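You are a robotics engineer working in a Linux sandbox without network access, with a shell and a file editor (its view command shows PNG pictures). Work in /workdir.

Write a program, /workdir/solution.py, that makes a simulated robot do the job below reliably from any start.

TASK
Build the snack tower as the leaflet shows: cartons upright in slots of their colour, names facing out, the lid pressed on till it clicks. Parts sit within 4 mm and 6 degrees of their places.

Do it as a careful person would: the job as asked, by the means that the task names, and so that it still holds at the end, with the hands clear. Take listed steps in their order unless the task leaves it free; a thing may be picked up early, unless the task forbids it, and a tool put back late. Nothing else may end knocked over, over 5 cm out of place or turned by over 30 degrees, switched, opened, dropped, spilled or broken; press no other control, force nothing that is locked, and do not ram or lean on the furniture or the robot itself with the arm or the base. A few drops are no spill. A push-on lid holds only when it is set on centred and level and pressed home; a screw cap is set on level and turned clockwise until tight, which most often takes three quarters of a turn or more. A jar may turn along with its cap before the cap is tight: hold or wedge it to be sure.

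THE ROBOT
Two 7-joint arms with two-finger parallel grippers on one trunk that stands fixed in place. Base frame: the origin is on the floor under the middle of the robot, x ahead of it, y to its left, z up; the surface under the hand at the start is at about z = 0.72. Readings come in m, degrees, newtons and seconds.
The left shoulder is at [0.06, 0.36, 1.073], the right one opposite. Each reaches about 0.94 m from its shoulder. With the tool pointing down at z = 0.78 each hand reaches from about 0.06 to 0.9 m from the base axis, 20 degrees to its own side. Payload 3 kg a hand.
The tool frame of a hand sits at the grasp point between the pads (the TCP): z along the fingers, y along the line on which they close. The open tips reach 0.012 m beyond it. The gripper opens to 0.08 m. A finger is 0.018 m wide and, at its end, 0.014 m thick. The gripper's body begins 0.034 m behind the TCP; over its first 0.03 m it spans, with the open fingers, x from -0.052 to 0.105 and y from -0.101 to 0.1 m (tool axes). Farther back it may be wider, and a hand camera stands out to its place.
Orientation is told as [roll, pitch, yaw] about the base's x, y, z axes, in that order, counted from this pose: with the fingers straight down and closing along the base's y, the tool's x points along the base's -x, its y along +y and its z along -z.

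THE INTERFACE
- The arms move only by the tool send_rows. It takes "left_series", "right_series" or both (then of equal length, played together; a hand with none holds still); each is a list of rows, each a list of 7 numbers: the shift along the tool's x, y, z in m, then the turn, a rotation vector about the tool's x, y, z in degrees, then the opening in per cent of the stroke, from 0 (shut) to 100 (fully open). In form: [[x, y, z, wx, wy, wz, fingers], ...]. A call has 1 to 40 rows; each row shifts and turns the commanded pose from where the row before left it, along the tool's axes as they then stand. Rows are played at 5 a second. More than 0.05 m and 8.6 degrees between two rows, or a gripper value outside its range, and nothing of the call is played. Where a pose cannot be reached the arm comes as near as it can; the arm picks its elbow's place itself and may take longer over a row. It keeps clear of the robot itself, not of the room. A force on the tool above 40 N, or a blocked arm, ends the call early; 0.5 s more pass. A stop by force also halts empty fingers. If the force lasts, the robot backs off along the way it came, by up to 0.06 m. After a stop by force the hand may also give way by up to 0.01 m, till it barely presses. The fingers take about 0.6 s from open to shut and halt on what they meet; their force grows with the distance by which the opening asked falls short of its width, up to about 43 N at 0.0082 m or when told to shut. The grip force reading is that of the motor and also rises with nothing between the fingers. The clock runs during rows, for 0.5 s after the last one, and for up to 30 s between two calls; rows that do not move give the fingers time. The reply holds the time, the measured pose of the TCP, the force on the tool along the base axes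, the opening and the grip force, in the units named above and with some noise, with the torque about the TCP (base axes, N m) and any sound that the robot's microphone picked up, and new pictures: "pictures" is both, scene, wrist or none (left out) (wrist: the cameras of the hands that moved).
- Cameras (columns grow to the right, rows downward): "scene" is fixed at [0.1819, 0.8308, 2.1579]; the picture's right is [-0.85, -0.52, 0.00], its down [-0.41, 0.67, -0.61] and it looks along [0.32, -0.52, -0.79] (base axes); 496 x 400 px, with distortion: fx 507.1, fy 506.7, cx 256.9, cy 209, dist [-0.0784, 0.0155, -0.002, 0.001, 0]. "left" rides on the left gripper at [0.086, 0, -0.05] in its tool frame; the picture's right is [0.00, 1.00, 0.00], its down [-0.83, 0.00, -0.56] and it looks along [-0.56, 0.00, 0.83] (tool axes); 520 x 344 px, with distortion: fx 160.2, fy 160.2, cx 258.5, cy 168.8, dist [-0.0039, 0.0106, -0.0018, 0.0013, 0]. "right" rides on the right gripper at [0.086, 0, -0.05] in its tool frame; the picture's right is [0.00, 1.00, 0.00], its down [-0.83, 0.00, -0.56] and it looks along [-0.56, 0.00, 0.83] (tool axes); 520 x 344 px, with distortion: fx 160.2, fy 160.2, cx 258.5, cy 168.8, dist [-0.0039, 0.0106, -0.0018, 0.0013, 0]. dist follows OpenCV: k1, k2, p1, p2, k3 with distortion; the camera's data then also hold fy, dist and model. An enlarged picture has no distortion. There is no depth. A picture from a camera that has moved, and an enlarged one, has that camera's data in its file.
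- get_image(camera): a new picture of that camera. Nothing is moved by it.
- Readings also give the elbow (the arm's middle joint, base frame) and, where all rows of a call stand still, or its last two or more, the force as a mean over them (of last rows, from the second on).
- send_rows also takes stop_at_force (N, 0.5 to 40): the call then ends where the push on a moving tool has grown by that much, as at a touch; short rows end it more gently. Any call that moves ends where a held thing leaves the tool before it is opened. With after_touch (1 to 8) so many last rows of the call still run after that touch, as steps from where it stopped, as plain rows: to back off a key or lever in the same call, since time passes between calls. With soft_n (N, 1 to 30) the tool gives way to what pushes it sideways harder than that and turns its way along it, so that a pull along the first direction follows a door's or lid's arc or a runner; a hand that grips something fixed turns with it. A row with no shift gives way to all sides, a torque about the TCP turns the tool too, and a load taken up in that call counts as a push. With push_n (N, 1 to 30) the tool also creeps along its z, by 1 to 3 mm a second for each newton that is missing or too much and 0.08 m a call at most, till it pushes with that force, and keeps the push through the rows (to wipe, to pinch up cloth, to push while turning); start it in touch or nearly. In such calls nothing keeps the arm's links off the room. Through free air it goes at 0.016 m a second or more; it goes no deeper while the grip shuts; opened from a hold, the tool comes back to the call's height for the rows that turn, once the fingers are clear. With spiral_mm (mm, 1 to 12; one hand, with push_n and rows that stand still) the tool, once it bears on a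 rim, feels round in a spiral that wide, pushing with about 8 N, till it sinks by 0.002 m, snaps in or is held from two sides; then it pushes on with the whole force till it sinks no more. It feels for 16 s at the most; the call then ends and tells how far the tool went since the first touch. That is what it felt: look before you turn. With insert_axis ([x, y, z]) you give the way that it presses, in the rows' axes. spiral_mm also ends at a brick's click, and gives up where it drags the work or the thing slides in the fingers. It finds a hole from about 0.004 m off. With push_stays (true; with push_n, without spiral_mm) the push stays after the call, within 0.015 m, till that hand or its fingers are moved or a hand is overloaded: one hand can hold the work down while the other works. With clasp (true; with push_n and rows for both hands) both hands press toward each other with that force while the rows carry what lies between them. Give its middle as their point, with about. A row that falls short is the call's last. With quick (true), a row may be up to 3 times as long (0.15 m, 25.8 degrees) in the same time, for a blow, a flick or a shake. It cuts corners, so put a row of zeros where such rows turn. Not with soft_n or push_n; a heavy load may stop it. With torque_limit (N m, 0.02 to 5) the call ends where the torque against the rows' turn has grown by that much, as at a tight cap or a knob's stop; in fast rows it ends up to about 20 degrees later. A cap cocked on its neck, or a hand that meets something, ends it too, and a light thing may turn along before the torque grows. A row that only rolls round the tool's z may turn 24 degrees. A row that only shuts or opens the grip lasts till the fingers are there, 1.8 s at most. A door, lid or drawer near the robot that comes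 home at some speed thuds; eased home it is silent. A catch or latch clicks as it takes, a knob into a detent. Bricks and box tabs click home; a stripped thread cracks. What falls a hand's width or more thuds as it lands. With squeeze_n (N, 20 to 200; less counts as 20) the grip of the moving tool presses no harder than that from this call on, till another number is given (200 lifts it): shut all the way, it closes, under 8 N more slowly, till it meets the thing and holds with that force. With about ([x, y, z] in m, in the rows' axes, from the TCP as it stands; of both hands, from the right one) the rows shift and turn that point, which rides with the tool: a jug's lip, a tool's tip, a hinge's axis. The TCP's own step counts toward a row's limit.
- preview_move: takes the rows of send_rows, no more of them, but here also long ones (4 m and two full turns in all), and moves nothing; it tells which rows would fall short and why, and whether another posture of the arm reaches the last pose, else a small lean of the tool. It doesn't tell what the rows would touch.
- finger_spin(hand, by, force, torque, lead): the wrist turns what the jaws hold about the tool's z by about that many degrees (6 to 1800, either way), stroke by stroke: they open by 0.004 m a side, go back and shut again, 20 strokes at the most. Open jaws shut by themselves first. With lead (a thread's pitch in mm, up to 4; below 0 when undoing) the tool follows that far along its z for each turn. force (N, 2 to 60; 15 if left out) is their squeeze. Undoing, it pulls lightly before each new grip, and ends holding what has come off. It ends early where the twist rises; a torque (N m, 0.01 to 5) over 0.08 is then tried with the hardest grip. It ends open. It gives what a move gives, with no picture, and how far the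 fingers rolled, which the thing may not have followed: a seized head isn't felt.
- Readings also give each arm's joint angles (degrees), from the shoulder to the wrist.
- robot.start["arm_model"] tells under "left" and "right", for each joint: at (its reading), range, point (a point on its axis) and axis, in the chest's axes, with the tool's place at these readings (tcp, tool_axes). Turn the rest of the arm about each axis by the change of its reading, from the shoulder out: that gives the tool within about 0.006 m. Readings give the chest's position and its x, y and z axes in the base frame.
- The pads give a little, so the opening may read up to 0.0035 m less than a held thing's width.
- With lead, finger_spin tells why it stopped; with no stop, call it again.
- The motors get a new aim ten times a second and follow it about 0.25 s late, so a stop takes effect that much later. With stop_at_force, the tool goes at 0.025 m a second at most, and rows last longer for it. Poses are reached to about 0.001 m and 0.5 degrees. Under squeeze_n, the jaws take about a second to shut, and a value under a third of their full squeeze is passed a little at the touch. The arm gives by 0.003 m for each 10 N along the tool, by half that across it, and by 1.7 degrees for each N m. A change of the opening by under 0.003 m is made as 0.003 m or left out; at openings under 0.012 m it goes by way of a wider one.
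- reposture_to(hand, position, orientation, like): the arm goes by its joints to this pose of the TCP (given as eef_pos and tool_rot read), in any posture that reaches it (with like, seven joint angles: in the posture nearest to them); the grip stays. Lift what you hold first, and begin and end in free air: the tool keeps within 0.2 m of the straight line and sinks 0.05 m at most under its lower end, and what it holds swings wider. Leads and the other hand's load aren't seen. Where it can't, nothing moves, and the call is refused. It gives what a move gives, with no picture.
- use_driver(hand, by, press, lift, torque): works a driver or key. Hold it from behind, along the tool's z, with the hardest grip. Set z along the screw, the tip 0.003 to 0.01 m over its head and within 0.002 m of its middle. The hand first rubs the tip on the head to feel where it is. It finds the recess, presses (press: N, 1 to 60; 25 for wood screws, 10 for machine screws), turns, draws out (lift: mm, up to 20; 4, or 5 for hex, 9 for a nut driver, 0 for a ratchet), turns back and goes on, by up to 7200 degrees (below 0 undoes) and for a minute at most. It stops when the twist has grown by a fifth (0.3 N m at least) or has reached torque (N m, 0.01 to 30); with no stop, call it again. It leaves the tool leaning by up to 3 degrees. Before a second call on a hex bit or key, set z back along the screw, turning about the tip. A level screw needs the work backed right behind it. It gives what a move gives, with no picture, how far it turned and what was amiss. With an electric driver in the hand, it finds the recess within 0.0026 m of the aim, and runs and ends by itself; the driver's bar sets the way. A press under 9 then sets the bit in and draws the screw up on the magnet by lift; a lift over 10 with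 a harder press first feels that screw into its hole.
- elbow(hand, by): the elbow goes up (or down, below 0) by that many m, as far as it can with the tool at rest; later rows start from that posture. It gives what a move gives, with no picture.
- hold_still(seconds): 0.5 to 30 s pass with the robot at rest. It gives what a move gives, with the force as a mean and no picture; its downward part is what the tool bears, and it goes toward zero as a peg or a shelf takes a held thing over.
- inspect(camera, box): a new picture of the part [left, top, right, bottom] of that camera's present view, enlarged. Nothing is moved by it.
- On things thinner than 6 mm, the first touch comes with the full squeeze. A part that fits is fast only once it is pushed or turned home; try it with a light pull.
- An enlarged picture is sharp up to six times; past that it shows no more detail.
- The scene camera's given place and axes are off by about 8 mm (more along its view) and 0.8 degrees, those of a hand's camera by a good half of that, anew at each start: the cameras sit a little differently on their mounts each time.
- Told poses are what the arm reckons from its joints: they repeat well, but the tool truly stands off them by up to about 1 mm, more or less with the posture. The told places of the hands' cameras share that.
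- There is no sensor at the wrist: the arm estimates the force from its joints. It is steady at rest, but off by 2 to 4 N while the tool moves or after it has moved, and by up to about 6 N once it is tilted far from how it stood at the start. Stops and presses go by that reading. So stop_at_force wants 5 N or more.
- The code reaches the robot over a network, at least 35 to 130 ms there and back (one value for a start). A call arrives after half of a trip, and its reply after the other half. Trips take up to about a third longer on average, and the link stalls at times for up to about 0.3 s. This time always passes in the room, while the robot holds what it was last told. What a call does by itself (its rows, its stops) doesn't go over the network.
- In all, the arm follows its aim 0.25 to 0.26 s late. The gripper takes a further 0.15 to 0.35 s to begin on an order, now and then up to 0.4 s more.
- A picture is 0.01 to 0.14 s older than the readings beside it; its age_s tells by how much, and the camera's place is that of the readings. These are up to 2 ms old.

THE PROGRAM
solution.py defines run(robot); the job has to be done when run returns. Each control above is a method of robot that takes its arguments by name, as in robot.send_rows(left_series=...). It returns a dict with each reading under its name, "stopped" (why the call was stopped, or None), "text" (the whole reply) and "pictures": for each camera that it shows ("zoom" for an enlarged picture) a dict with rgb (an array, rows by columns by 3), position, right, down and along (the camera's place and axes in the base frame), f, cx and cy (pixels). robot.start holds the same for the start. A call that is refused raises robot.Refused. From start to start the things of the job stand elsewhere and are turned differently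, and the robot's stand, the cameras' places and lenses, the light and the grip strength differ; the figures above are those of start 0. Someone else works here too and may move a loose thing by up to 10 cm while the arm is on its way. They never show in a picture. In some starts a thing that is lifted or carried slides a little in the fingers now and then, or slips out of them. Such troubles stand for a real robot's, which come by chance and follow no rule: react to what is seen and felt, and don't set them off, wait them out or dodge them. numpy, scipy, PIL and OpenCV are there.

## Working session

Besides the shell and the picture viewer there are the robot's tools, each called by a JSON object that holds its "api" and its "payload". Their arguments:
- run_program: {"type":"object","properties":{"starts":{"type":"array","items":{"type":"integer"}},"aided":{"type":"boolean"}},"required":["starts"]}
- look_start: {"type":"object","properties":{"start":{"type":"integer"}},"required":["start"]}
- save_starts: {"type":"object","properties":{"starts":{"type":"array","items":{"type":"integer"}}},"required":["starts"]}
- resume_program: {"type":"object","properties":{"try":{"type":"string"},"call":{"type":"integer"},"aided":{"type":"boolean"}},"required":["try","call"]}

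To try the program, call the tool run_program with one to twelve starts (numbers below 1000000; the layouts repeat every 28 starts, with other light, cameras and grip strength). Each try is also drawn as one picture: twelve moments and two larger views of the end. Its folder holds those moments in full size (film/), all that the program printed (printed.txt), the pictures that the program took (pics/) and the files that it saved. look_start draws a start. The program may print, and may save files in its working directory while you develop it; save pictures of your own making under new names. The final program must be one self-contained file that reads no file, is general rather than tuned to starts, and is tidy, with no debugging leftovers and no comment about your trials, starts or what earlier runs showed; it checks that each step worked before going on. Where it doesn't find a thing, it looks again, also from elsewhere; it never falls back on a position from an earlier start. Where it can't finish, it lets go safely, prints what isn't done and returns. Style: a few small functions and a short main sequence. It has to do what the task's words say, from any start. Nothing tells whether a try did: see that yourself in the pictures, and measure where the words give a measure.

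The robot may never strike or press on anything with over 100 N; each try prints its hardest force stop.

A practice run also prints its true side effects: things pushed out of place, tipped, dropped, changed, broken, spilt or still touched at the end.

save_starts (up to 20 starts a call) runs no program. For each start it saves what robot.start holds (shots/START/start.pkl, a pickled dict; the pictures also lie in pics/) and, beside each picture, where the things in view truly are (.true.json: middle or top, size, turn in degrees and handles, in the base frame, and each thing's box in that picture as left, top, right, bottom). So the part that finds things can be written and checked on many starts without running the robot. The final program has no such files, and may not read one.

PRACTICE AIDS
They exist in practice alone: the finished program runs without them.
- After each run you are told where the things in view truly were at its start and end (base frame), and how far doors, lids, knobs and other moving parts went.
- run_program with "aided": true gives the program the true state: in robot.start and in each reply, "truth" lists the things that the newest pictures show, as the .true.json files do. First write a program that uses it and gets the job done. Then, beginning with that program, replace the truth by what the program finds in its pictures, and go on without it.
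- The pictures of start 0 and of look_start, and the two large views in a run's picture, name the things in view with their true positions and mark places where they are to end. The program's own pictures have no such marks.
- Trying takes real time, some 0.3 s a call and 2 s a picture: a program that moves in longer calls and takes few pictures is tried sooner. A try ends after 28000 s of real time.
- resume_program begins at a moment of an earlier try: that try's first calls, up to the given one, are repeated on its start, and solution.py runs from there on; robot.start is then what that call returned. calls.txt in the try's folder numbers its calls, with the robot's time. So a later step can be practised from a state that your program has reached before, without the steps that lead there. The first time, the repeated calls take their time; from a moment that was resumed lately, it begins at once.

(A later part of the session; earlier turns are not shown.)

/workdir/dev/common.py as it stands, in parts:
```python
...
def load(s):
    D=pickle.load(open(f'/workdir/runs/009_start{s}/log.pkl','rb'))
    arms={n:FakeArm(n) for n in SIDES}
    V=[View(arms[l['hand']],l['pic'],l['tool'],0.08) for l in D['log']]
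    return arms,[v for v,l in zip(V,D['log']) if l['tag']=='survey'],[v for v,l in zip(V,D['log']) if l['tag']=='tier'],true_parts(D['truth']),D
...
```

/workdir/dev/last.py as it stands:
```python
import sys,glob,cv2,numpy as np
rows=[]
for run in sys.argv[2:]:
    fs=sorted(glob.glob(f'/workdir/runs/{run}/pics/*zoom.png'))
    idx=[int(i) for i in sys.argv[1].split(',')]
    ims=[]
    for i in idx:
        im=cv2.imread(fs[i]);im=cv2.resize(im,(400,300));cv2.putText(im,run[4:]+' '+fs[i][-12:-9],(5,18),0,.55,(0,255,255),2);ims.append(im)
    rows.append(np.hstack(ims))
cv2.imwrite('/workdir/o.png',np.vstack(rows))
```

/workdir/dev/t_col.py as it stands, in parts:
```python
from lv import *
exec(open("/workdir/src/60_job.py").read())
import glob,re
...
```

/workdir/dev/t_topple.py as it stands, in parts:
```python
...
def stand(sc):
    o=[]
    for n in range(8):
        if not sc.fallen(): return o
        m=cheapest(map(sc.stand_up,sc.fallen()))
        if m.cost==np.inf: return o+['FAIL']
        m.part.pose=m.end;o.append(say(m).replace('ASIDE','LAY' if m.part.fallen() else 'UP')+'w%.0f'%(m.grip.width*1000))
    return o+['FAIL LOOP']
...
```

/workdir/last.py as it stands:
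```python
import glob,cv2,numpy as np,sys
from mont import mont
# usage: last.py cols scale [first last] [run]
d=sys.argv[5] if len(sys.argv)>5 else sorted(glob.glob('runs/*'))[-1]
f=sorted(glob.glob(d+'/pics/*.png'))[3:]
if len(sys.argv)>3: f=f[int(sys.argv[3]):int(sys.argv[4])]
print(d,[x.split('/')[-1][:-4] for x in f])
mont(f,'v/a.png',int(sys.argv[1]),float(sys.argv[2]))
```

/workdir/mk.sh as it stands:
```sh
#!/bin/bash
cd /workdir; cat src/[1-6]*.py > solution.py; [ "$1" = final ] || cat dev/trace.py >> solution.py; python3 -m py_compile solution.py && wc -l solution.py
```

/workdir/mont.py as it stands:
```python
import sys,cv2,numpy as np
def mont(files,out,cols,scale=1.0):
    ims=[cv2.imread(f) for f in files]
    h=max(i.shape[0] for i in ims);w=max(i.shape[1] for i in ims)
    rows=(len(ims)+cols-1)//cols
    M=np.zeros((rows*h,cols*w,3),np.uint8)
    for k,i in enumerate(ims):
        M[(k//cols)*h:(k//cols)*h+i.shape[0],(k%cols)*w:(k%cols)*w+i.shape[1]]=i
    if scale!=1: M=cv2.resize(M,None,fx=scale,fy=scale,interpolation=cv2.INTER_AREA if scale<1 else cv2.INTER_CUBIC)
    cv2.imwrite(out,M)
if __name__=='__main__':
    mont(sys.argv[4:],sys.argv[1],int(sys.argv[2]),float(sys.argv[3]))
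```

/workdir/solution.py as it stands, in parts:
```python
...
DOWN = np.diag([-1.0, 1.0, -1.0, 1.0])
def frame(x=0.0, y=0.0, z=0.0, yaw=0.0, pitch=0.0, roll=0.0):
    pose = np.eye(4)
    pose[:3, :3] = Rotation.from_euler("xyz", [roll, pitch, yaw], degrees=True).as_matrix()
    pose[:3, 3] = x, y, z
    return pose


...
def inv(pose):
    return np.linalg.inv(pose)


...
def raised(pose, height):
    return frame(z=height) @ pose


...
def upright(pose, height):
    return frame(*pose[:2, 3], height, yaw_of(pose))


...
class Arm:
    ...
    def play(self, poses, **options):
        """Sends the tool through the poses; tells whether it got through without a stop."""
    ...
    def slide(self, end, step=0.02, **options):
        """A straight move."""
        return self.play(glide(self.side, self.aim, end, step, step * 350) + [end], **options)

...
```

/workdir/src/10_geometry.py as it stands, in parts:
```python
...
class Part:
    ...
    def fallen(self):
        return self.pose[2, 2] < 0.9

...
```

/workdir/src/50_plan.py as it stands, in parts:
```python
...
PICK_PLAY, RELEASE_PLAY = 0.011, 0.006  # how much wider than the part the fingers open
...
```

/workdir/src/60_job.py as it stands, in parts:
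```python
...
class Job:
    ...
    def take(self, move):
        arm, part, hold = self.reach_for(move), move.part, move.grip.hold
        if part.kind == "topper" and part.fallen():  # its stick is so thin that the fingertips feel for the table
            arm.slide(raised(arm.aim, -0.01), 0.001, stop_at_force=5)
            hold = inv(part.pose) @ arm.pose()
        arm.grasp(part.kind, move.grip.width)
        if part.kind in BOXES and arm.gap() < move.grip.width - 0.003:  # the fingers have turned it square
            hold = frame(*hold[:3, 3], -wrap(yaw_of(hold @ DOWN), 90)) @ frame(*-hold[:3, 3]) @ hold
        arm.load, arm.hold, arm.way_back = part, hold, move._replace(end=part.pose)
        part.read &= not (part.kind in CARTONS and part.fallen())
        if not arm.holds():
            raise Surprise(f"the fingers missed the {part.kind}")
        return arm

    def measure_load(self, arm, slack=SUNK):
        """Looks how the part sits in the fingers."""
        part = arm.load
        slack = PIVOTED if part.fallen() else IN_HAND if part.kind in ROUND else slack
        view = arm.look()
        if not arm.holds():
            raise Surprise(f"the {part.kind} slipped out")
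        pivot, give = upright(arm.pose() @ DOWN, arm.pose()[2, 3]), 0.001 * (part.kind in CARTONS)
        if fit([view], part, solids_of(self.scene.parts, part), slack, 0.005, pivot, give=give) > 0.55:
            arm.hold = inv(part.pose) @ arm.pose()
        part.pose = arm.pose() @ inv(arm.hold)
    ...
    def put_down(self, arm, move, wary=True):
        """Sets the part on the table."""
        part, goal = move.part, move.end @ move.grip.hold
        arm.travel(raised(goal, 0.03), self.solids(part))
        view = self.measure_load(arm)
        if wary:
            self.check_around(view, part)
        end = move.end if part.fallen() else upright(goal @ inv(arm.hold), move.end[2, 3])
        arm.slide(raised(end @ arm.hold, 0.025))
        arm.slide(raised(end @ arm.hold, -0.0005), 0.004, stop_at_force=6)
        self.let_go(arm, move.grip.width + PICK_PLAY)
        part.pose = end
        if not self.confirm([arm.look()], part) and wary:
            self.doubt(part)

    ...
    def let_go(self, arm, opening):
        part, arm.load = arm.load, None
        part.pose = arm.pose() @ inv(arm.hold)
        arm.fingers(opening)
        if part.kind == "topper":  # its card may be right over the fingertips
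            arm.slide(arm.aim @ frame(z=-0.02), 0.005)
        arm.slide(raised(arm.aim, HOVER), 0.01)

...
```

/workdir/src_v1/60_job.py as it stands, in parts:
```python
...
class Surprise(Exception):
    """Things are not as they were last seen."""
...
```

```bash
cd /workdir && cat src/10_geometry.py src/20_vision.py
```

```text
"""Builds the snack tower of the leaflet.

The hand cameras find the parts by colour and measure them by their edges. Each part is
gripped so that both its place on the table and its seat are in reach and clear of the rest,
measured again in the fingers, set in by feel and looked at once more.
"""
from collections import namedtuple
from contextlib import suppress
from copy import copy
from functools import cache
from itertools import permutations, product

import cv2
import numpy as np
from scipy.ndimage import gaussian_filter1d
from scipy.spatial.transform import Rotation

# ---------------------------------------------------------------- geometry (metres, degrees)

TABLE = 0.72
UP = np.array([0.0, 0.0, 1.0])
DOWN = np.diag([-1.0, 1.0, -1.0, 1.0])


def frame(x=0.0, y=0.0, z=0.0, yaw=0.0, pitch=0.0, roll=0.0):
    pose = np.eye(4)
    pose[:3, :3] = Rotation.from_euler("xyz", [roll, pitch, yaw], degrees=True).as_matrix()
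    pose[:3, 3] = x, y, z
    return pose


def nudge(change):
    """The pose of a shift followed by a rotation vector in radians."""
    pose = np.eye(4)
    pose[:3, :3] = Rotation.from_rotvec(change[3:]).as_matrix()
    pose[:3, 3] = change[:3]
    return pose


def change_of(pose):
    return np.r_[pose[:3, 3], Rotation.from_matrix(pose[:3, :3]).as_rotvec()]


def inv(pose):
    return np.linalg.inv(pose)


def apply(pose, points):
    """Points (n, 3) carried by one pose or by each of a stack of poses."""
    return points @ np.swapaxes(pose[..., :3, :3], -1, -2) + pose[..., None, :3, 3]


def unit(vectors):
    return vectors / np.maximum(np.linalg.norm(vectors, axis=-1, keepdims=True), 1e-12)


def dot(a, b):
    return (a * b).sum(-1, keepdims=True)


def raised(pose, height):
    return frame(z=height) @ pose


def yaw_of(pose):
    return np.degrees(np.arctan2(pose[1, 0] - pose[0, 1], pose[0, 0] + pose[1, 1]))


def upright(pose, height):
    return frame(*pose[:2, 3], height, yaw_of(pose))


def wrap(angle, period=360):
    return (angle + period / 2) % period - period / 2


def apart(a, b):
    """Distance and angle between two poses."""
    step = inv(a) @ b
    return np.linalg.norm(step[:3, 3]), np.degrees(Rotation.from_matrix(step[:3, :3]).magnitude())


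def distance(points, solids):
    """Signed distance of points from the nearest solid; a solid without depth is a cylinder."""
    nearest = np.ones(points.shape[:-1])
    for pose, (width, depth, bottom, top) in solids:
        x, y, z = np.moveaxis((points - pose[:3, 3]) @ pose[:3, :3], -1, 0)
        out = [np.maximum(bottom - z, z - top)]
        out += [abs(x) - width / 2, abs(y) - depth / 2] if depth else [np.hypot(x, y) - width / 2]
        outside = np.sqrt(sum(np.maximum(d, 0) ** 2 for d in out))
        nearest = np.minimum(nearest, outside + np.minimum(np.maximum.reduce(out), 0))
    return nearest


# ---------------------------------------------------------------- the kit
# A part's frame stands in the middle of its foot; its name, or the tier's bow, faces along -y.

CARTONS = ("yellow", "green", "purple")
BOXES = (*CARTONS, "column")
ROUND = ("small tier", "lid")
CARD = 0.078  # how far the middle of the topper's card is from the tip of its stick
SHAPES = {  # solids as width, depth (None: round), bottom, top
    "large tier": [(0.184, None, 0, 0.022)],
    "yellow": [(0.052, 0.020, 0, 0.088)],
    "green": [(0.052, 0.020, 0, 0.088)],
    "column": [(0.036, 0.036, 0, 0.090), (0.022, 0.022, 0.090, 0.103)],
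    "small tier": [(0.124, None, 0, 0.022), (0.026, None, 0.022, 0.078), (0.015, None, 0.078, 0.085)],
    "purple": [(0.038, 0.016, 0, 0.070)],
    "lid": [(0.108, None, 0, 0.012), (0.024, None, 0.012, 0.036)],
    "topper": [(0.0044, None, 0, 0.050)],
    "stand": [(0.04, 0.04, 0, 0.03)],
    "rack": [(0.28, 0.085, 0, 0.034)],
    "leaflet": [],
}
OFF_CENTRE = {
    "large tier": [(frame(y=-0.1), (0.058, 0.022, 0, 0.022))],
    "rack": [(frame(0.06 * i - 0.004, 0.0225 if i % 2 else -0.0225), shape) for i in range(-2, 3)
             for shape in ((0.008, 0.008, 0, 0.1), (0.007, 0.068, 0.098, 0.254))],
    "topper": [(frame(z=CARD, roll=90), (0.062, None, -0.001, 0.001))],
    "leaflet": [(frame(roll=-36), (0.43, 0.012, 0, 0.335))],
}
LARGE_SLOTS = [frame(yaw=yaw) @ frame(y=-0.065, z=0.006) for yaw in range(0, 360, 60)]
SMALL_SLOTS = [frame(yaw=yaw) @ frame(y=-0.039, z=0.006) for yaw in range(0, 360, 90)]
STEPS = {  # in the leaflet's order: what holds the part, its seats there, how deep it goes in
    "yellow": ("large tier", LARGE_SLOTS[0::2], 0.016),
    "green": ("large tier", LARGE_SLOTS[1::2], 0.016),
    "column": ("large tier", [frame(z=0.006)], 0.016),
    "small tier": ("column", [frame(z=0.090)], 0.013),
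    "purple": ("small tier", SMALL_SLOTS, 0.016),
    "lid": ("small tier", [frame(z=0.078)], 0.007),
    "topper": ("lid", [frame(z=0.0115)], 0.0245),
}
SYMMETRY = {"column": 4, "small tier": 4, "lid": 8, "topper": 2}
GRIPS = {  # height of the grip, width between the pads for each turn of the hand, greatest tilt
    "large tier": (0.023, dict.fromkeys(range(0, 360, 90), 0.0), 20),  # shut fingers in its socket
    "yellow": (0.076, {0: 0.020, 90: 0.052, 180: 0.020, 270: 0.052}, 40),
    "green": (0.076, {0: 0.020, 90: 0.052, 180: 0.020, 270: 0.052}, 40),
    "column": (0.079, dict.fromkeys(range(0, 360, 90), 0.036), 40),
    "small tier": (0.062, dict.fromkeys(range(0, 360, 15), 0.026), 30),
    "purple": (0.059, {0: 0.016, 90: 0.038, 180: 0.016, 270: 0.038}, 40),
    "lid": (0.029, dict.fromkeys(range(0, 360, 15), 0.024), 30),
    "topper": (0.090, {0: 0.002, 180: 0.002}, 40),
}


class Part:
    def __init__(self, kind, pose):
        self.kind, self.pose = kind, pose
        self.seat = None  # the number of its seat once it is in the tower
        self.read = kind not in CARTONS  # whether its print has told which way round it is
        self.tried = []  # the grips of its moves that have not ended well

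    def fallen(self):
        return self.pose[2, 2] < 0.9

    def solids(self):
        return [(self.pose, shape) for shape in SHAPES[self.kind]] + [
            (self.pose @ pose, shape) for pose, shape in OFF_CENTRE.get(self.kind, [])]


def solids_of(parts, *but):
    return [solid for part in parts if part not in but for solid in part.solids()]


# ---------------------------------------------------------------- seeing

ON_TABLE = np.array([0.01, 0.01, 0, 0, 0, 0.2])  # how far a fit may shift (m) and turn (rad) a pose
LEANING = np.array([0.005, 0.005, 0, 0.015, 0.015, 0.2])
TUMBLED = np.array([0.008, 0.008, 0.008, 0.15, 0.15, 0.15])
MOUNT = np.array([0.005, 0.005, 0.01, 0.008, 0.008, 0.008])
PRINTED_FRAMES = {  # slots in a tier, the distances of their frames' edges from its middle, half their width
    "large tier": (6, (0.0486, 0.0516, 0.0786, 0.0854), 0.0315),
    "small tier": (4, (0.0246, 0.0276, 0.0505, 0.0576), 0.0245),
}


def hidden(eye, points, solids, skin=0.0004):
    """Whether a solid lies between the eye and each of the points."""
    covered = np.zeros(points.shape[:-1], bool)
    for pose, (width, depth, bottom, top) in solids:
        start, way = (eye - pose[:3, 3]) @ pose[:3, :3], (points - eye) @ pose[:3, :3] + 1e-12
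        half = np.array([width, depth or width]) / 2 - skin
        low, high = (np.r_[-half, bottom + skin] - start) / way, (np.r_[half, top - skin] - start) / way
        enter, leave = np.minimum(low, high).max(-1), np.maximum(low, high).min(-1)
        if not depth:
            a, b = (way[..., :2] ** 2).sum(-1), way[..., :2] @ start[:2]
            root = np.sqrt(np.maximum(b ** 2 - a * (start[:2] @ start[:2] - half[0] ** 2), 0))
            enter, leave = np.maximum(enter, (-b - root) / a), np.minimum(leave, (-b + root) / a)
        covered |= (enter < leave) & (enter < 1) & (leave > 0)
    return covered


class View:
    """An undistorted picture of a hand's camera."""

    def __init__(self, arm, picture, tool, gap):
        self.arm, self.rgb = arm, picture["rgb"].astype(np.float32)
        self.focal, self.middle = picture["f"], np.array([picture["cx"], picture["cy"]])
        self.told = frame(*picture["position"])
        self.told[:3, :3] = Rotation.from_matrix(
            np.column_stack([picture[axis] for axis in ("right", "down", "along")])).as_matrix()
        self.masks = {}
        self.hand = [(tool, (0.066, 0.21, -0.1, -0.031))] + [
            (tool @ frame(y=side * (gap / 2 + out)), shape) for side in (-1, 1) for out, shape in FINGER_BLOCKS]

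    def camera(self):
        return self.told @ self.arm.mount

    def project(self, points):
        local = apply(inv(self.camera()), points)
        return local[..., :2] / np.maximum(local[..., 2:], 1e-4) * self.focal + self.middle

    def shows(self, points, solids=()):
        pixels = self.project(points)
        inside = ((pixels > 2) & (pixels < np.array(self.rgb.shape[1::-1]) - 3)).all(-1)
        return inside & ~hidden(self.camera()[:3, 3], points, [*self.hand, *solids])

    def sample(self, pixels, image=None):
        image = self.rgb if image is None else image
        flat = pixels.reshape(len(pixels), -1, 2).astype(np.float32)
        values = cv2.remap(image, flat, None, cv2.INTER_LINEAR, borderMode=cv2.BORDER_REPLICATE)
        return values.reshape(pixels.shape[:-1] + image.shape[2:])

    def mask(self, colour):
        """Where the picture has this colour, judged against the grey of the table."""
        if colour not in self.masks:
            balanced = cv2.GaussianBlur(self.rgb / np.float32(self.arm.grey), (0, 0), 0.6)
            hsv = cv2.cvtColor(balanced, cv2.COLOR_RGB2HSV)
            self.masks[colour] = np.float32(cv2.inRange(hsv, *COLOURS[colour]) > 0)
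        return self.masks[colour]


COLOURS = {  # least and greatest hue, saturation and brightness
    "yellow": ((36, 0.35, 0.5), (75, 1, 9)), "green": ((115, 0.14, 0.2), (165, 1, 9)),
    "purple": ((245, 0.17, 0.25), (295, 1, 9)), "pink": ((320, 0.26, 0.6), (355, 1, 9)),
    "white": ((0, 0, 1.35), (360, 0.2, 9)), "wood": ((10, 0.25, 0.4), (38, 1, 9)),
    "vivid": ((0, 0.15, 0), (360, 1, 9)),
}
FINGER_BLOCKS = [(0.008, (0.021, 0.017, -0.012, 0.013)), (0.016, (0.026, 0.028, -0.024, -0.006)),
                 (0.026, (0.026, 0.034, -0.034, -0.018))]


def line(start, end, spacing=0.004):
    """Samples of an edge: pairs of points close behind each other."""
    start, way = np.array(start, float), np.subtract(end, start)
    count = max(int(np.linalg.norm(way) / spacing), 2)
    return start + ((np.arange(count) + 0.5)[:, None, None] / count + [[0], [0.001]]) * way


def ring(radius, height):
    angles = np.linspace(0, 2 * np.pi, int(radius * 900) + 16, endpoint=False)[:, None] + [0, 0.001]
    return np.stack([radius * np.cos(angles), radius * np.sin(angles), np.full_like(angles, height)], -1)


def white_edges(kind):
    """Borders of the white tops, each running with the white on its left."""
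    if kind not in ("large tier", *ROUND):
        return []
    width, _, _, top = SHAPES[kind][0]
    count, radii, half = PRINTED_FRAMES.get(kind, (0, (0, 0), 0))
    lines = [line((-x, -r, top), (x, -r, top), 0.006) for r, x in zip(radii, 0.85 * half * np.array([1, -1, 1, -1]))]
    lines += [line((half, 0.001 - radii[-1], top), (half, -radii[-2], top))[:, ::-1],
              line((-half, 0.001 - radii[-1], top), (-half, -radii[-2], top))]
    return [ring(width / 2, top)] + [apply(frame(yaw=360 * i / count), edge) for i in range(count) for edge in lines]


def outline(part, eye=np.ones(3)):
    """Samples of a part's edges in its frame, for an eye at that place, and which border on white."""
    edges = white_edges(part.kind)
    white = sum(map(len, edges))
    if part.kind == "topper":
        tip = nudge(np.r_[0, 0, 0.0022, np.cross(UP, unit(eye * [1, 1, 0])) * np.arccos(unit(eye)[2])])
        edges = [apply(frame(y=np.sign(eye[1]) * 0.0007, z=CARD, roll=90), ring(0.0287, 0)),
                 apply(tip, ring(0.0022, 0))]
    for width, depth, bottom, top in SHAPES[part.kind]:
        if depth:
            corners = np.array([(1, 1), (1, -1), (-1, -1), (-1, 1)]) * [width / 2, depth / 2]
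            for a, b in zip(corners, np.roll(corners, 1, 0)):
                edges += [line((*a, top), (*b, top), 0.003), line((*a, bottom), (*b, bottom), 0.004)]
        else:
            spread = np.arccos(min(width / 2 / np.hypot(*eye[:2]), 1))
            angles = np.arctan2(eye[1], eye[0]) + np.array([-spread, spread])
            corners = width / 2 * np.column_stack([np.cos(angles), np.sin(angles)])
            edges += [ring(width / 2, top)] * (0.01 < width < 0.1)
        edges += [line((*corner, bottom), (*corner, top), 0.006) for corner in corners]
    samples = np.concatenate(edges)
    return samples, np.arange(len(samples)) < white


def nearest_edges(view, samples, white, scope):
    """For each sample: its normal in the picture, and how far along it the likeliest edge lies."""
    pixels = view.project(samples)
    along = unit(pixels[:, 1] - pixels[:, 0])
    normal = along[:, ::-1] * [1, -1]
    steps = np.arange(-1, 1.001, 1 / (int(5 * scope.max()) + 6)) * (2.5 * scope.max() + 3)
    pitch = steps[1] - steps[0]
    colours = np.log(60 + view.sample(pixels[:, None, None, 0] + steps[:, None, None] * normal[:, None, None]
                                      + np.array([[-1.2], [0], [1.2]]) * along[:, None, None]).mean(2))
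    slope, whiter = [gaussian_filter1d(c, 0.7 / pitch, axis=1, order=1) / pitch for c in (colours, colours.min(2))]
    slope = np.where(white[:, None], 1.5 * whiter, np.linalg.norm(slope, axis=2))
    before, here, after = slope[:, :-2], slope[:, 1:-1], slope[:, 2:]
    shift = steps[1:-1] + pitch / 2 * (before - after) / np.minimum(before - 2 * here + after, -1e-9)
    score = (here >= before) * (here >= after) * np.sqrt(np.maximum(here - 0.018, 0))
    score = score * np.exp(-0.5 * (steps[1:-1] / scope[:, None]) ** 2)
    best = np.arange(len(samples)), score.argmax(1)
    return normal, np.where(score[best] > 0.003, shift[best], 99)


def fit(views, part, others, slack=ON_TABLE, scope=0.003, pivot=None, arms=(), give=0.0):
    """Moves the part about the pivot, and these arms' cameras, till its outline lies on the pictures' edges.

    The part may be squeezed by about `give` a side along the pivot's y.
    Returns the share of the outline that was found; NaN where too little of it is in view.
    """
    pivot = frame(*part.pose[:3, 3]) if pivot is None else pivot
    offset, mounts = inv(pivot) @ part.pose, [arm.mount for arm in arms]
    slack = np.concatenate([slack] + [MOUNT] * len(arms) + [[give]])
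    change, share = np.zeros(len(slack)), 0
    for scope in np.r_[np.geomspace(scope, 0.0005, 7), 0.0004]:
        rows, misses, scales = [], [], []
        for view in views:
            to_camera = inv(view.camera()) @ part.pose
            samples, white = outline(part, inv(to_camera)[:3, 3])
            seen = view.shows(apply(part.pose, samples[:, 0]), others + part.solids())
            if seen.any():
                samples = samples[seen]
                local, lever = apply(to_camera, samples[:, 0]), apply(offset, samples[:, 0])
                pixels = np.maximum(max(scope, give) * view.focal / local[:, 2], 0.8)
                normal, miss = nearest_edges(view, apply(part.pose, samples), white[seen], pixels)
                pull = np.c_[normal, -dot(normal, local[:, :2]) / local[:, 2:]] * view.focal / local[:, 2:]
                own = pull @ (to_camera @ inv(offset))[:3, :3]
                rows.append(np.hstack([own, np.cross(lever, own)] + [
                    np.c_[-pull, np.cross(pull, local)] * (arm is view.arm) for arm in arms
                ] + [own[:, 1:2] * lever[:, 1:2] / abs(lever[:, 1]).max()]))
                misses.append(miss)
                scales.append(pixels)
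        if sum(map(len, rows)) < 15:
            return np.nan
        rows, miss, scale = np.vstack(rows) * slack, np.concatenate(misses), np.concatenate(scales)
        step = np.zeros(len(slack))
        for _ in range(5):
            weighted = rows.T * (miss < 99) / (1.2 * scale ** 2 + 4 * (miss - rows @ step) ** 2)
            step = np.linalg.solve(weighted @ rows + np.eye(len(slack)), weighted @ miss - change)
        change[:-1] += step[:-1]
        share = np.mean(abs(miss - rows @ step) < 1.5 * scale)
        moves = [nudge(move) for move in (change * slack)[:-1].reshape(-1, 6)]
        part.pose = pivot @ moves[0] @ offset
        for arm, mount, move in zip(arms, mounts, moves[1:]):
            arm.mount = mount @ move
    return share
```

```bash
cd /workdir && cat src/[1-4]*.py > solution.py && cat >> solution.py <<'E'

def show(tag, r):
    print(tag, r["stopped"] and r["stopped"][:70], *[np.round(r["left_"+k],4).tolist() for k in ("eef_pos","tool_rot","ft_force")])
def run(robot):
    arm = Arm(robot, "left"); arm.opening = 0
    hold = frame(z=0.09) @ DOWN
    pose = arm.pose() @ inv(hold)
    straight = upright(pose @ frame(z=0.012), pose[2, 3])
    show("start", arm.reply)
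    arm.slide(straight @ hold, 0.001)
    show("upright", arm.reply)
    for i in range(1, 11):
        arm.play([raised(straight @ hold, 0.003 * i)], stop_at_force=20)
        show(i, arm.reply)
E
cat dev/mkres.py; cat src/25_find.py
```

```text
# builds a practice program that goes on from a saved scene
import sys,pickle,subprocess,numpy as np
L,g,A=pickle.load(open(f'/workdir/dev/fails/{sys.argv[1]}.pkl','rb'))
S=dict(parts=[(k,p.tolist(),s) for k,p,s in L],ground=g.tolist(),arms={n:(m.tolist(),np.array(c).tolist()) for n,(m,c) in A.items()})
subprocess.run('/workdir/mk.sh')
open('/workdir/solution.py','a').write(f'''
_S={S!r}
def _run(robot):
    robot.start=dict(robot.start);robot.start["pictures"]={{n:robot.get_image(camera=n)["pictures"][n] for n in SIDES}}
    job=_T['job']=Job(robot)
    for a in job.arms.values(): a.mount,a.grey=map(np.array,_S['arms'][a.name])
    P=[]
    for k,p,s in _S['parts']:
        q=Part(k,np.array(p));q.seat=s;q.read=s is not None or k not in CARTONS;P.append(q)
    sc=job.scene=Scene(P);sc.ground=np.float32(_S['ground']);job.survey()
    {sys.argv[2]}
    job.withdraw();print(job.undone())
''')
# ---------------------------------------------------------------- finding

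CELL = 0.003
AREA = np.stack(np.meshgrid(np.arange(0.3, 1.14, CELL), np.arange(-0.72, 0.52, CELL), [TABLE],
                            indexing="ij"), -1)[:, :, 0]


def patch(width, depth, y=0.0, yaws=(0,)):
    return [(frame(yaw=yaw) @ frame(y=y), (width, depth, -1, 1)) for yaw in yaws]


MARKS = {  # how many there are, the turns to try, and patches of colour with their heights
    "large tier": (1, range(0, 120, 5), [("white", 0.022, patch(0.184, None)),
                                         ("yellow", 0.022, patch(0.06, 0.008, -0.082, (0, 120, 240))),
                                         ("green", 0.022, patch(0.06, 0.008, -0.082, (60, 180, 300)))]),
    "leaflet": (1, range(-120, -59, 2), [("white", 0.003, patch(0.41, 0.03, 0.012))]),
    "rack": (1, range(-20, 21, 2), [("wood", 0.034, patch(0.28, 0.085))]),
    "small tier": (1, range(0, 90, 5), [("white", 0.022, patch(0.124, None)),
                                        ("purple", 0.022, patch(0.047, 0.008, -0.054, (0, 90, 180, 270)))]),
    "lid": (1, [0], [("white", 0.012, patch(0.108, None)), ("yellow", 0.03, patch(0.024, None))]),
    "yellow": (3, range(0, 180, 6), [("yellow", 0.088, patch(0.052, 0.020))]),
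    "column": (1, range(0, 90, 6), [("yellow", 0.085, patch(0.036, 0.036)), ("yellow", 0.102, patch(0.022, 0.022))]),
    "green": (3, range(0, 180, 6), [("green", 0.088, patch(0.052, 0.020))]),
    "purple": (4, range(0, 180, 6), [("purple", 0.070, patch(0.038, 0.016))]),
    "topper": (1, range(-180, 0, 6), [("pink", 0.084, patch(0.056, 0.007))]),
}
TOPPER_LEANS = (0.002, 0), (0.02, 13), (0.012, -18)  # the height of the fallen topper's card, and its slope
STICK = np.outer(np.linspace(0.004, 0.044, 11), UP)
CARD_FACE = apply(frame(z=CARD, roll=90), ring(0.02, 0)[:, 0])
LEAST_SCORE = {"large tier": 0.05, "small tier": 0.12, "lid": 0.2, "column": 0.25}


def colour_of(kind):
    return MARKS[kind][2][0][0]


def table_grey(views):
    middle = AREA[80:180:3, 140:300:3]
    return np.median(np.vstack([view.sample(view.project(middle))[view.shows(middle)] for view in views]), 0)


def votes(views, colour, height, solids):
    """For each cell of the table at this height: how well the views agree that it has the colour."""
    points = AREA + height * UP
    yes, count = 0, 0.6
    for view in views:
        seen = cv2.resize(np.float32(view.shows(points[1::3, 1::3], solids)), points.shape[1::-1])
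        yes, count = yes + seen * view.sample(view.project(points), view.mask(colour)), count + seen
    return (yes / count) ** 2


def stencil(patches, yaw, open_back):
    """Weights that add up the inside of the patches and take off their surroundings."""
    reach = int(max(np.hypot(*pose[:2, 3]) + np.hypot(w, d or 0) / 2 for pose, (w, d, _, _) in patches) / CELL) + 5
    steps = np.arange(-reach, reach + 1) * CELL
    cells = apply(frame(yaw=-yaw), np.stack(np.meshgrid(steps, steps, [0], indexing="ij"), -1)[:, :, 0])
    gap = distance(cells, patches)
    inside = np.clip(0.5 - gap / CELL, 0, 1)
    around = (gap > 0.002) & (gap < 0.011) & (cells[..., 1] < (0.02 if open_back else 1))
    return np.float32(inside / inside.sum() - around / around.sum())


def candidates(views, kind, count, known, yaws, marks):
    """The likeliest places of things with these marks, away from the known solids, with their scores."""
    scores = np.zeros((len(yaws), *AREA.shape[:2]))
    for colour, height, patches in marks:
        agreed = votes(views, colour, height, known)
        scores += [cv2.filter2D(agreed, -1, stencil(patches, yaw, kind == "leaflet") / len(marks)) for yaw in yaws]
    best = scores.max(0) * (distance(AREA + 0.015 * UP, known) > 0.007)
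    if kind == "leaflet":  # it stands behind the parts
        best *= AREA[..., 0] > np.mean([pose[0, 3] for pose, _ in known])
    for _ in range(count):
        cell = np.unravel_index(best.argmax(), best.shape)
        part = Part(kind, frame(*AREA[cell], yaws[scores[:, cell[0], cell[1]].argmax()]))
        yield part, best[cell]
        best = best * (distance(AREA + 0.015 * UP, part.solids()) > 0.012)


def coloured(views, points, colour, solids):
    """How much of what the views show of these points has the colour; NaN if they show too little."""
    values = np.concatenate([view.sample(view.project(points), view.mask(colour))[view.shows(points, solids)]
                             for view in views])
    return values.mean() if len(values) > 5 else np.nan


def match(views, part, others, slack=ON_TABLE, scope=0.003):
    """Fits a part, and tells how well its edges, and the colours of a box or the topper, bear the result out."""
    share, spots = fit(views, part, others, slack, scope), []
    if part.kind in CARTONS or part.kind in BOXES and part.seat is None:
        width, depth, _, height = SHAPES[part.kind][0]
        plain, enough = product(np.linspace(-0.42, 0.42, 7), np.linspace(-0.35, 0.35, 4), [1]), 0.4
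        if part.fallen():
            plain, enough = product(np.linspace(-0.5, 0.5, 6), (-0.2, 0.2), np.linspace(0, 1, 8)), 0.2
        spots = [(np.array(list(plain)) * [width, depth, height], colour_of(part.kind), enough)]
        others = others + part.solids()
    elif part.kind == "topper":
        spots = [(CARD_FACE, "pink", 0.3), (STICK, "vivid", 0.7)] if part.fallen() else [(CARD_FACE, "pink", 0.3)]
    for points, colour, enough in spots:
        share *= np.fmin(coloured(views, apply(part.pose, points), colour, others) / enough, 1)
    return share


def best_nearby(views, carton, others):
    """The best share and pose of fits that begin around a carton: its long edges and print also fit some way off."""
    if carton.fallen():
        starts = [frame(x, y) @ carton.pose for x, y in product(np.arange(-3, 4) * 0.007, repeat=2)]
    else:
        starts = [carton.pose @ frame(x=x / 100) for x in (-3, -2, -1, 1, 2, 3)]
    twins = [Part(carton.kind, start) for start in starts]
    return max(((np.fmax(match(views, twin, others), 0), twin.pose) for twin in twins), key=lambda result: result[0])


def find(views, kind, count, known, least=0.52):
    """Up to so many standing things of a kind: those that colours and edges bear out best."""
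    merits = {}
    for part, score in candidates(views, kind, count + 2, known, *MARKS[kind][1:]):
        part.pose = raised(part.pose, 0.006 * (kind == "topper"))
        if score > LEAST_SCORE.get(kind, 0.3):
            share = 1 if kind == "leaflet" else match(views, part, known + solids_of(merits), scope=0.004)
            if share > least:
                merits[part] = share + score
    return sorted(merits, key=merits.get, reverse=True)[:count]


def rests(kind):
    """The ways in which a part may lie: its turn about its axis, the patch that it covers, and how high that is."""
    width, depth, _, height = SHAPES[kind][0]
    if kind == "topper":
        return [(0, patch(width, height), width)]
    return [(0, patch(width, height), depth), (90, patch(depth, height), width)]


def laid(kind, place, turn, top, lean=0):
    """The pose of a part that lies, or leans, with its middle over the place."""
    middle = SHAPES[kind][0][3] / 2
    return place @ frame(z=top / 2 + middle * np.sin(np.radians(lean)), roll=90 - lean) @ frame(z=-middle, yaw=turn)


def find_fallen(views, kind, known, ground):
    """A list of the one lying or leaning box of a kind, on or near the ground, that the views bear out best."""
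    best, found = 0.72, []
    for turn, covered, top in rests(kind):
        marks = [(colour, 0.8 * top, covered) for colour in (colour_of(kind), "white", "vivid")]
        spots = [spot.pose for spot, score in candidates(views, kind, 6, known, range(0, 180, 10), marks)
                 if score > 0.05 and cv2.pointPolygonTest(ground, tuple(spot.pose[:2, 3]), True) > -0.12]
        for spot, lean, yaw in product(spots[:3], (0, 15, 35), (-10, 0, 10, 170, 180, 190)):
            part, slack = Part(kind, laid(kind, spot @ frame(yaw=yaw), turn, top, lean)), TUMBLED if lean else ON_TABLE
            if fit(views, part, known, slack, 0.01, raised(spot, top)) > 0.75 * best:
                if (share := match(views, part, known, slack) - 0.05 * (lean > 0)) > best:
                    best, found = share, [part]
    return found


def find_fallen_topper(views, known):
    """A list of the lying or leaning topper: its card is found by colour, the way of its stick by edges."""
    best, found = 0.55, []
    marks = [("pink", 0.004, patch(0.054, None))]
    spots = [spot.pose for spot, score in candidates(views, "topper", 2, known, [0], marks) if score > 0.1]
    for spot, (rise, lean), yaw in product(spots, TOPPER_LEANS, range(0, 360, 10)):
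        part = Part("topper", spot @ frame(z=rise, yaw=yaw, roll=90 - lean) @ frame(z=-CARD))
        if coloured(views, apply(part.pose, STICK), "vivid", known) > 0.15:
            if (share := match(views, part, known, TUMBLED if lean else ON_TABLE, 0.005) - 0.05 * (lean != 0)) > best:
                best, found = share, [part]
    return found


def complete(views, parts, least=0.52):
    """Adds the things that the list lacks as far as the views show them; names the kinds still missing."""
    missing = []
    for kind, (count, _, _) in MARKS.items():
        if lacking := count - sum(part.kind == kind for part in parts):
            found = find(views, kind, lacking, solids_of(parts), least)
            parts += found
            missing += [kind] * (lacking - len(found))
    return missing


def face_bow(views, tier, others):
    """Turns the large tier's frame to the one of its yellow slots that has the bow."""
    bow = np.array([(x, -0.099, z) for x in (-0.02, -0.012, 0, 0.012, 0.02) for z in (0.008, 0.012, 0.016)])
    solids = others + tier.solids()[:1]
    tier.pose = max((tier.pose @ frame(yaw=yaw) for yaw in (0, 120, 240)),
                    key=lambda pose: np.fmax(coloured(views, apply(pose, bow), "purple", solids), 0))


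NAME_SIDE = {  # a colour channel, a spot that is lighter on the name's side than a second one, an offset
    "yellow": (0, (0.15, 0.32, 0.70, 0.80), (0.50, 0.62, 0.38, 0.68), 0.0),
    "green": (0, (0.60, 0.85, 0.62, 0.82), (0.12, 0.20, 0.37, 0.46), 0.1),
    "purple": (1, (0.17, 0.37, 0.70, 0.80), (0.15, 0.40, 0.39, 0.48), 0.14),
}
TOP_END = {  # the like for either side when it is the right way up
    "yellow": (2, (0.12, 0.25, 0.17, 0.23), (0.75, 0.88, 0.77, 0.83), 0.0),
    "green": (0, (0.28, 0.38, 0.445, 0.48), (0.62, 0.72, 0.52, 0.555), 0.0),
    "purple": (1, (0.1, 0.32, 0.41, 0.445), (0.68, 0.9, 0.555, 0.59), 0.0),
}


def contrasts(views, part, solids, channel, first, second, offset):
    """For a carton's front and back: how surely the views show the first spot lighter than the second."""
    width, depth, _, height = SHAPES[part.kind][0]
    spots = np.array([[((u - 0.5) * width, -depth / 2, (1 - v) * height) for u in np.linspace(*spot[:2], 6)
                       for v in np.linspace(*spot[2:], 4)] for spot in (first, second)])
    corners = np.array([[0, -depth / 2, height], [width, -depth / 2, height], [0, -depth / 2, 0]])
    evidence = np.zeros(2)
    for view, back in product(views, (0, 1)):
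        pose = part.pose @ frame(yaw=180 * back)
        if view.shows(apply(pose, spots), solids).all():
            light, dark = np.log(view.sample(view.project(apply(pose, spots)))[..., channel].mean(1) + 18)
            area = abs(np.linalg.det(np.diff(view.project(apply(pose, corners)), axis=0)))
            evidence[back] += np.clip(light - dark + offset, -0.4, 0.4) * np.clip(area / 400 - 0.25, 0, 2)
    return evidence


def read_print(views, part, solids):
    """Turns a carton's frame toward its name, or a fallen one's toward its top; tells whether that is known."""
    if part.fallen():
        evidence = contrasts(views, part, solids, *TOP_END[part.kind]).sum()
        flip = frame(z=SHAPES[part.kind][0][3], pitch=180)
    else:
        evidence = contrasts(views, part, solids, *NAME_SIDE[part.kind]) @ [1, -1]
        flip = frame(yaw=180)
    if abs(evidence) > (0.6 if part.read else 0.3):
        part.pose, part.read = part.pose @ flip if evidence < 0 else part.pose, True
    return part.read
```

{"api": "resume_program", "payload": {"try": "059_start193", "call": 528}}

```text
start 193: the program ran to its end; ended at 1208 s after 11 calls; force stops 0; side effects: st topper is still touched; picture: runs/061_start193/film.png
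truly, at the start (base frame, m): large round tier middle [0.675, 0.038, 0.731], turned -86.0 degrees; yellow wafer carton middle [0.725, 0.273, 0.764], turned -12.0 degrees; green cracker carton middle [0.511, 0.193, 0.764], turned 73.0 degrees; yellow wafer carton middle [0.676, 0.19, 0.764], turned -31.0 degrees; green cracker carton middle [0.51, 0.273, 0.764], turned -167.0 degrees; yellow wafer carton middle [0.429, 0.256, 0.764], turned -80.0 degrees; green cracker carton middle [0.596, 0.204, 0.764], turned 115.0 degrees; gold square column middle [0.477, 0.0, 0.771], turned 20.0 degrees; small round tier middle [0.664, -0.286, 0.762], turned -4.0 degrees; purple sweet carton middle [0.522, 0.12, 0.755], turned -26.0 degrees; purple sweet carton middle [0.497, 0.064, 0.755], turned -73.0 degrees; purple sweet carton middle [0.549, -0.319, 0.755], turned -34.0 degrees; purple sweet carton middle [0.466, -0.275, 0.755], turned -152.0 degrees; pink thank-you topper middle [0.576, -0.245, 0.78], turned -90.0 degrees; round lid with gold knob middle [0.524, -0.135, 0.738], turned -84.0 degrees; banknote on a skewer middle [0.552, -0.4, 0.849], turned -90.0 degrees
truly, at the end (base frame, m): large round tier middle [0.675, 0.038, 0.731], turned -86.0 degrees; green cracker carton middle [0.655, -0.019, 0.77], turned -28.0 degrees; green cracker carton middle [0.648, 0.092, 0.77], turned -146.0 degrees; yellow wafer carton middle [0.619, 0.035, 0.77], turned -88.0 degrees; small round tier middle [0.684, 0.038, 0.858], turned -85.0 degrees; purple sweet carton middle [0.644, 0.036, 0.857], turned -85.0 degrees; pink thank-you topper middle [0.575, -0.244, 0.81], turned -90.0 degrees; round lid with gold knob middle [0.684, 0.038, 0.912], turned -130.0 degrees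; banknote on a skewer middle [0.552, -0.4, 0.849], turned -90.0 degrees; banknote on a skewer middle [0.672, -0.4, 0.849], turned -90.0 degrees; banknote on a skewer middle [0.612, -0.445, 0.849], turned -90.0 degrees; banknote on a skewer middle [0.492, -0.445, 0.849], turned -90.0 degrees; banknote on a skewer middle [0.732, -0.445, 0.849], turned -90.0 degrees; wrapped foot with marked slits middle [0.686, -0.68, 0.868], turned -90.0 degrees; snack tower leaflet middle [0.909, 0.029, 0.853], turned -90.0 degrees
start None [0.5731, -0.2394, 0.8159] [1.9, 0.3, -89.9] [2.3, -1.8, 1.7]
upright None [0.5744, -0.2393, 0.8159] [0.0, 0.0, -89.9] [0.9, -1.2, 1.2]
1 None [0.5747, -0.2392, 0.8186] [0.0, 0.0, -89.9] [0.8, -2.1, 0.0]
2 None [0.575, -0.2391, 0.8221] [-0.1, 0.0, -89.9] [0.3, -0.1, -0.9]
3 None [0.5754, -0.2393, 0.8254] [-0.1, 0.0, -89.9] [0.3, -0.3, -0.2]
4 None [0.5756, -0.2393, 0.8277] [-0.1, 0.0, -89.9] [-0.7, 0.0, 0.0]
5 None [0.5756, -0.2391, 0.8307] [-0.2, 0.0, -89.9] [0.0, -0.1, -0.9]
6 None [0.5755, -0.2392, 0.8343] [-0.2, -0.1, -89.9] [-0.4, -0.7, 0.5]
7 None [0.5753, -0.239, 0.8374] [-0.2, -0.1, -89.9] [-0.1, -0.8, 1.2]
8 None [0.5751, -0.2389, 0.84] [-0.2, -0.1, -89.9] [-0.3, -2.3, -0.5]
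9 None [0.575, -0.2391, 0.8432] [-0.2, -0.1, -89.9] [-0.7, -1.6, -1.8]
10 None [0.5757, -0.2389, 0.8455] [-0.2, 0.0, -89.9] [-1.3, -1.5, -0.3]
```

```bash
cd /workdir && cat dev/ed.py && python3 - <<'E'
p='/workdir/src/60_job.py'
s=open(p).read()
old='''            raise Surprise(f"the fingers missed the {part.kind}")
        return arm
'''
new='''            raise Surprise(f"the fingers missed the {part.kind}")
        if part.kind == "topper" and not part.fallen():
            self.draw_out(arm)
        return arm

    def draw_out(self, arm):
        """Sets the topper upright, as its stick would bind aslant, and draws it gently out of its stand."""
        straight = upright(arm.load.pose @ frame(z=0.012), arm.load.pose[2, 3])
        arm.way_back = arm.way_back._replace(end=straight)
        if not all(arm.slide(raised(straight @ arm.hold, rise), 0.002, stop_at_force=25) for rise in (0, 0.026)):
            self.let_go(arm, PICK_PLAY)
            raise Surprise("the topper did not come out of its stand")
'''
assert s.count(old)==1
s=s.replace(old,new)
old='''        end = move.end if part.fallen() else upright(goal @ inv(arm.hold), move.end[2, 3])
'''
new='''        end = move.end if part.fallen() or part.kind == "topper" else upright(goal @ inv(arm.hold), move.end[2, 3])
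'''
assert s.count(old)==1
s=s.replace(old,new)
open(p,'w').write(s)
E
./mk.sh && awk 'length>120' src/*.py | wc -l
```

```text
def sub(f,a,b):
    f='/workdir/'+f;s=open(f).read();assert s.count(a)==1,(f,a,s.count(a));open(f,'w').write(s.replace(a,b))
def between(f,a,b,new):
    f='/workdir/'+f;s=open(f).read();i=s.index(a);j=s.index(b,i+1) if b else len(s);open(f,'w').write(s[:i]+new+s[j:])
G,V,F,R,A,P,J,T=['src/10_geometry.py','src/20_vision.py','src/25_find.py','src/30_reach.py','src/40_arm.py','src/50_plan.py','src/60_job.py','dev/trace.py']
1651 solution.py
0
```

```bash
cd /workdir && python3 dev/last.py -12,-11,-10,-9 059_start286 059_start285 059_start284
```

```text
(no output)
```

View /workdir/o.png

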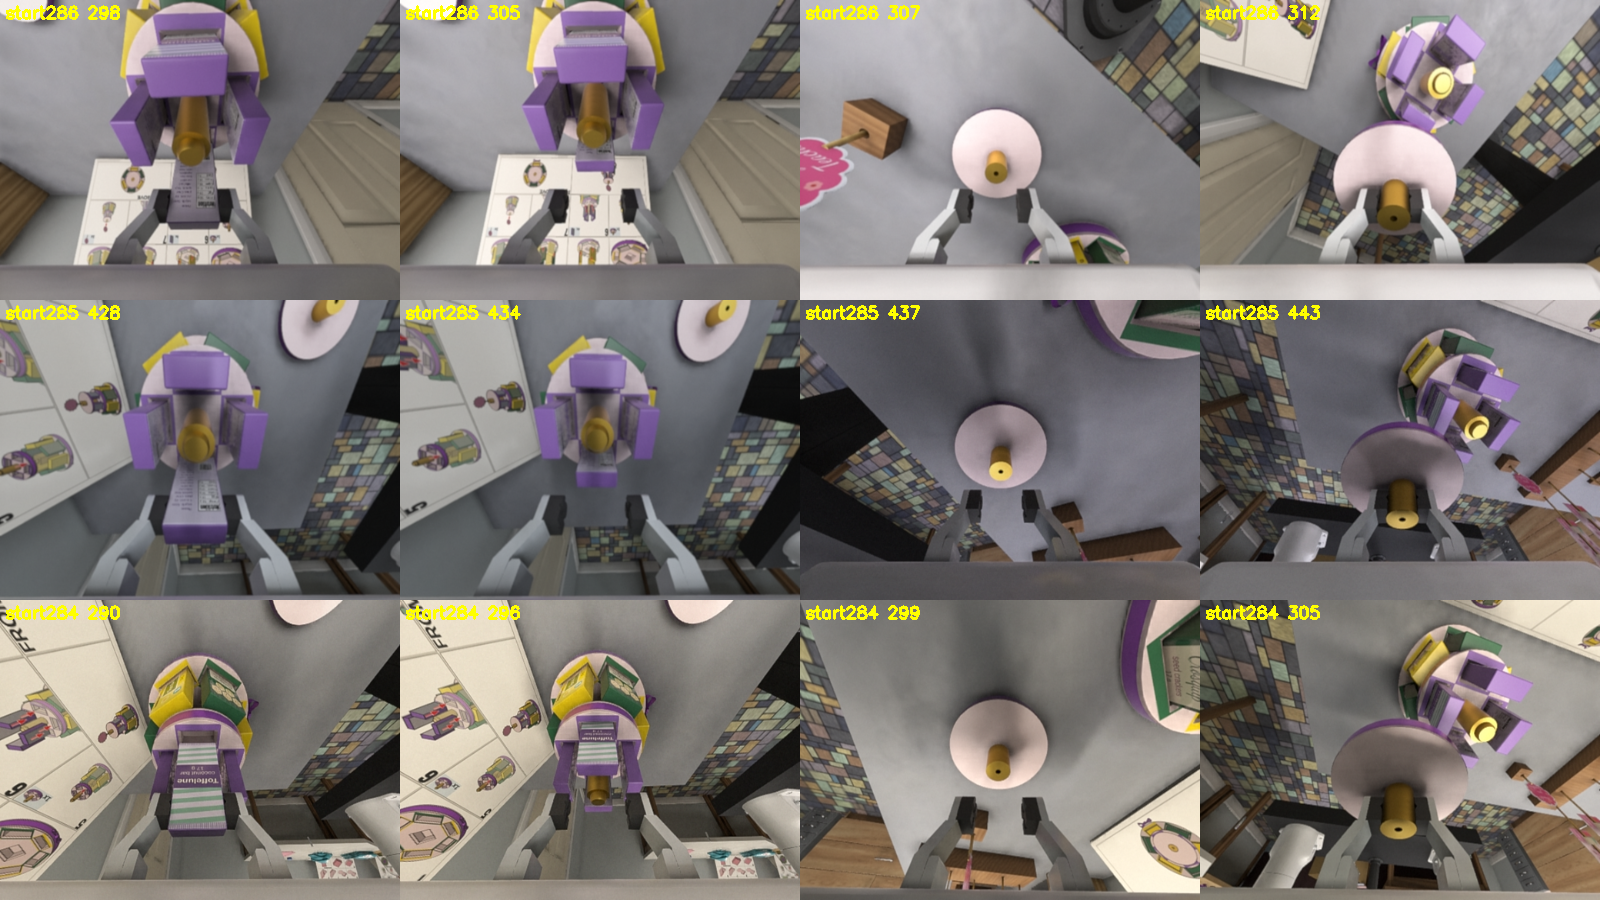

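```bash
cd /workdir && ./mk.sh final && cp solution.py final_v11.py && cp -r src src_v11
```

```text
1560 solution.py
```

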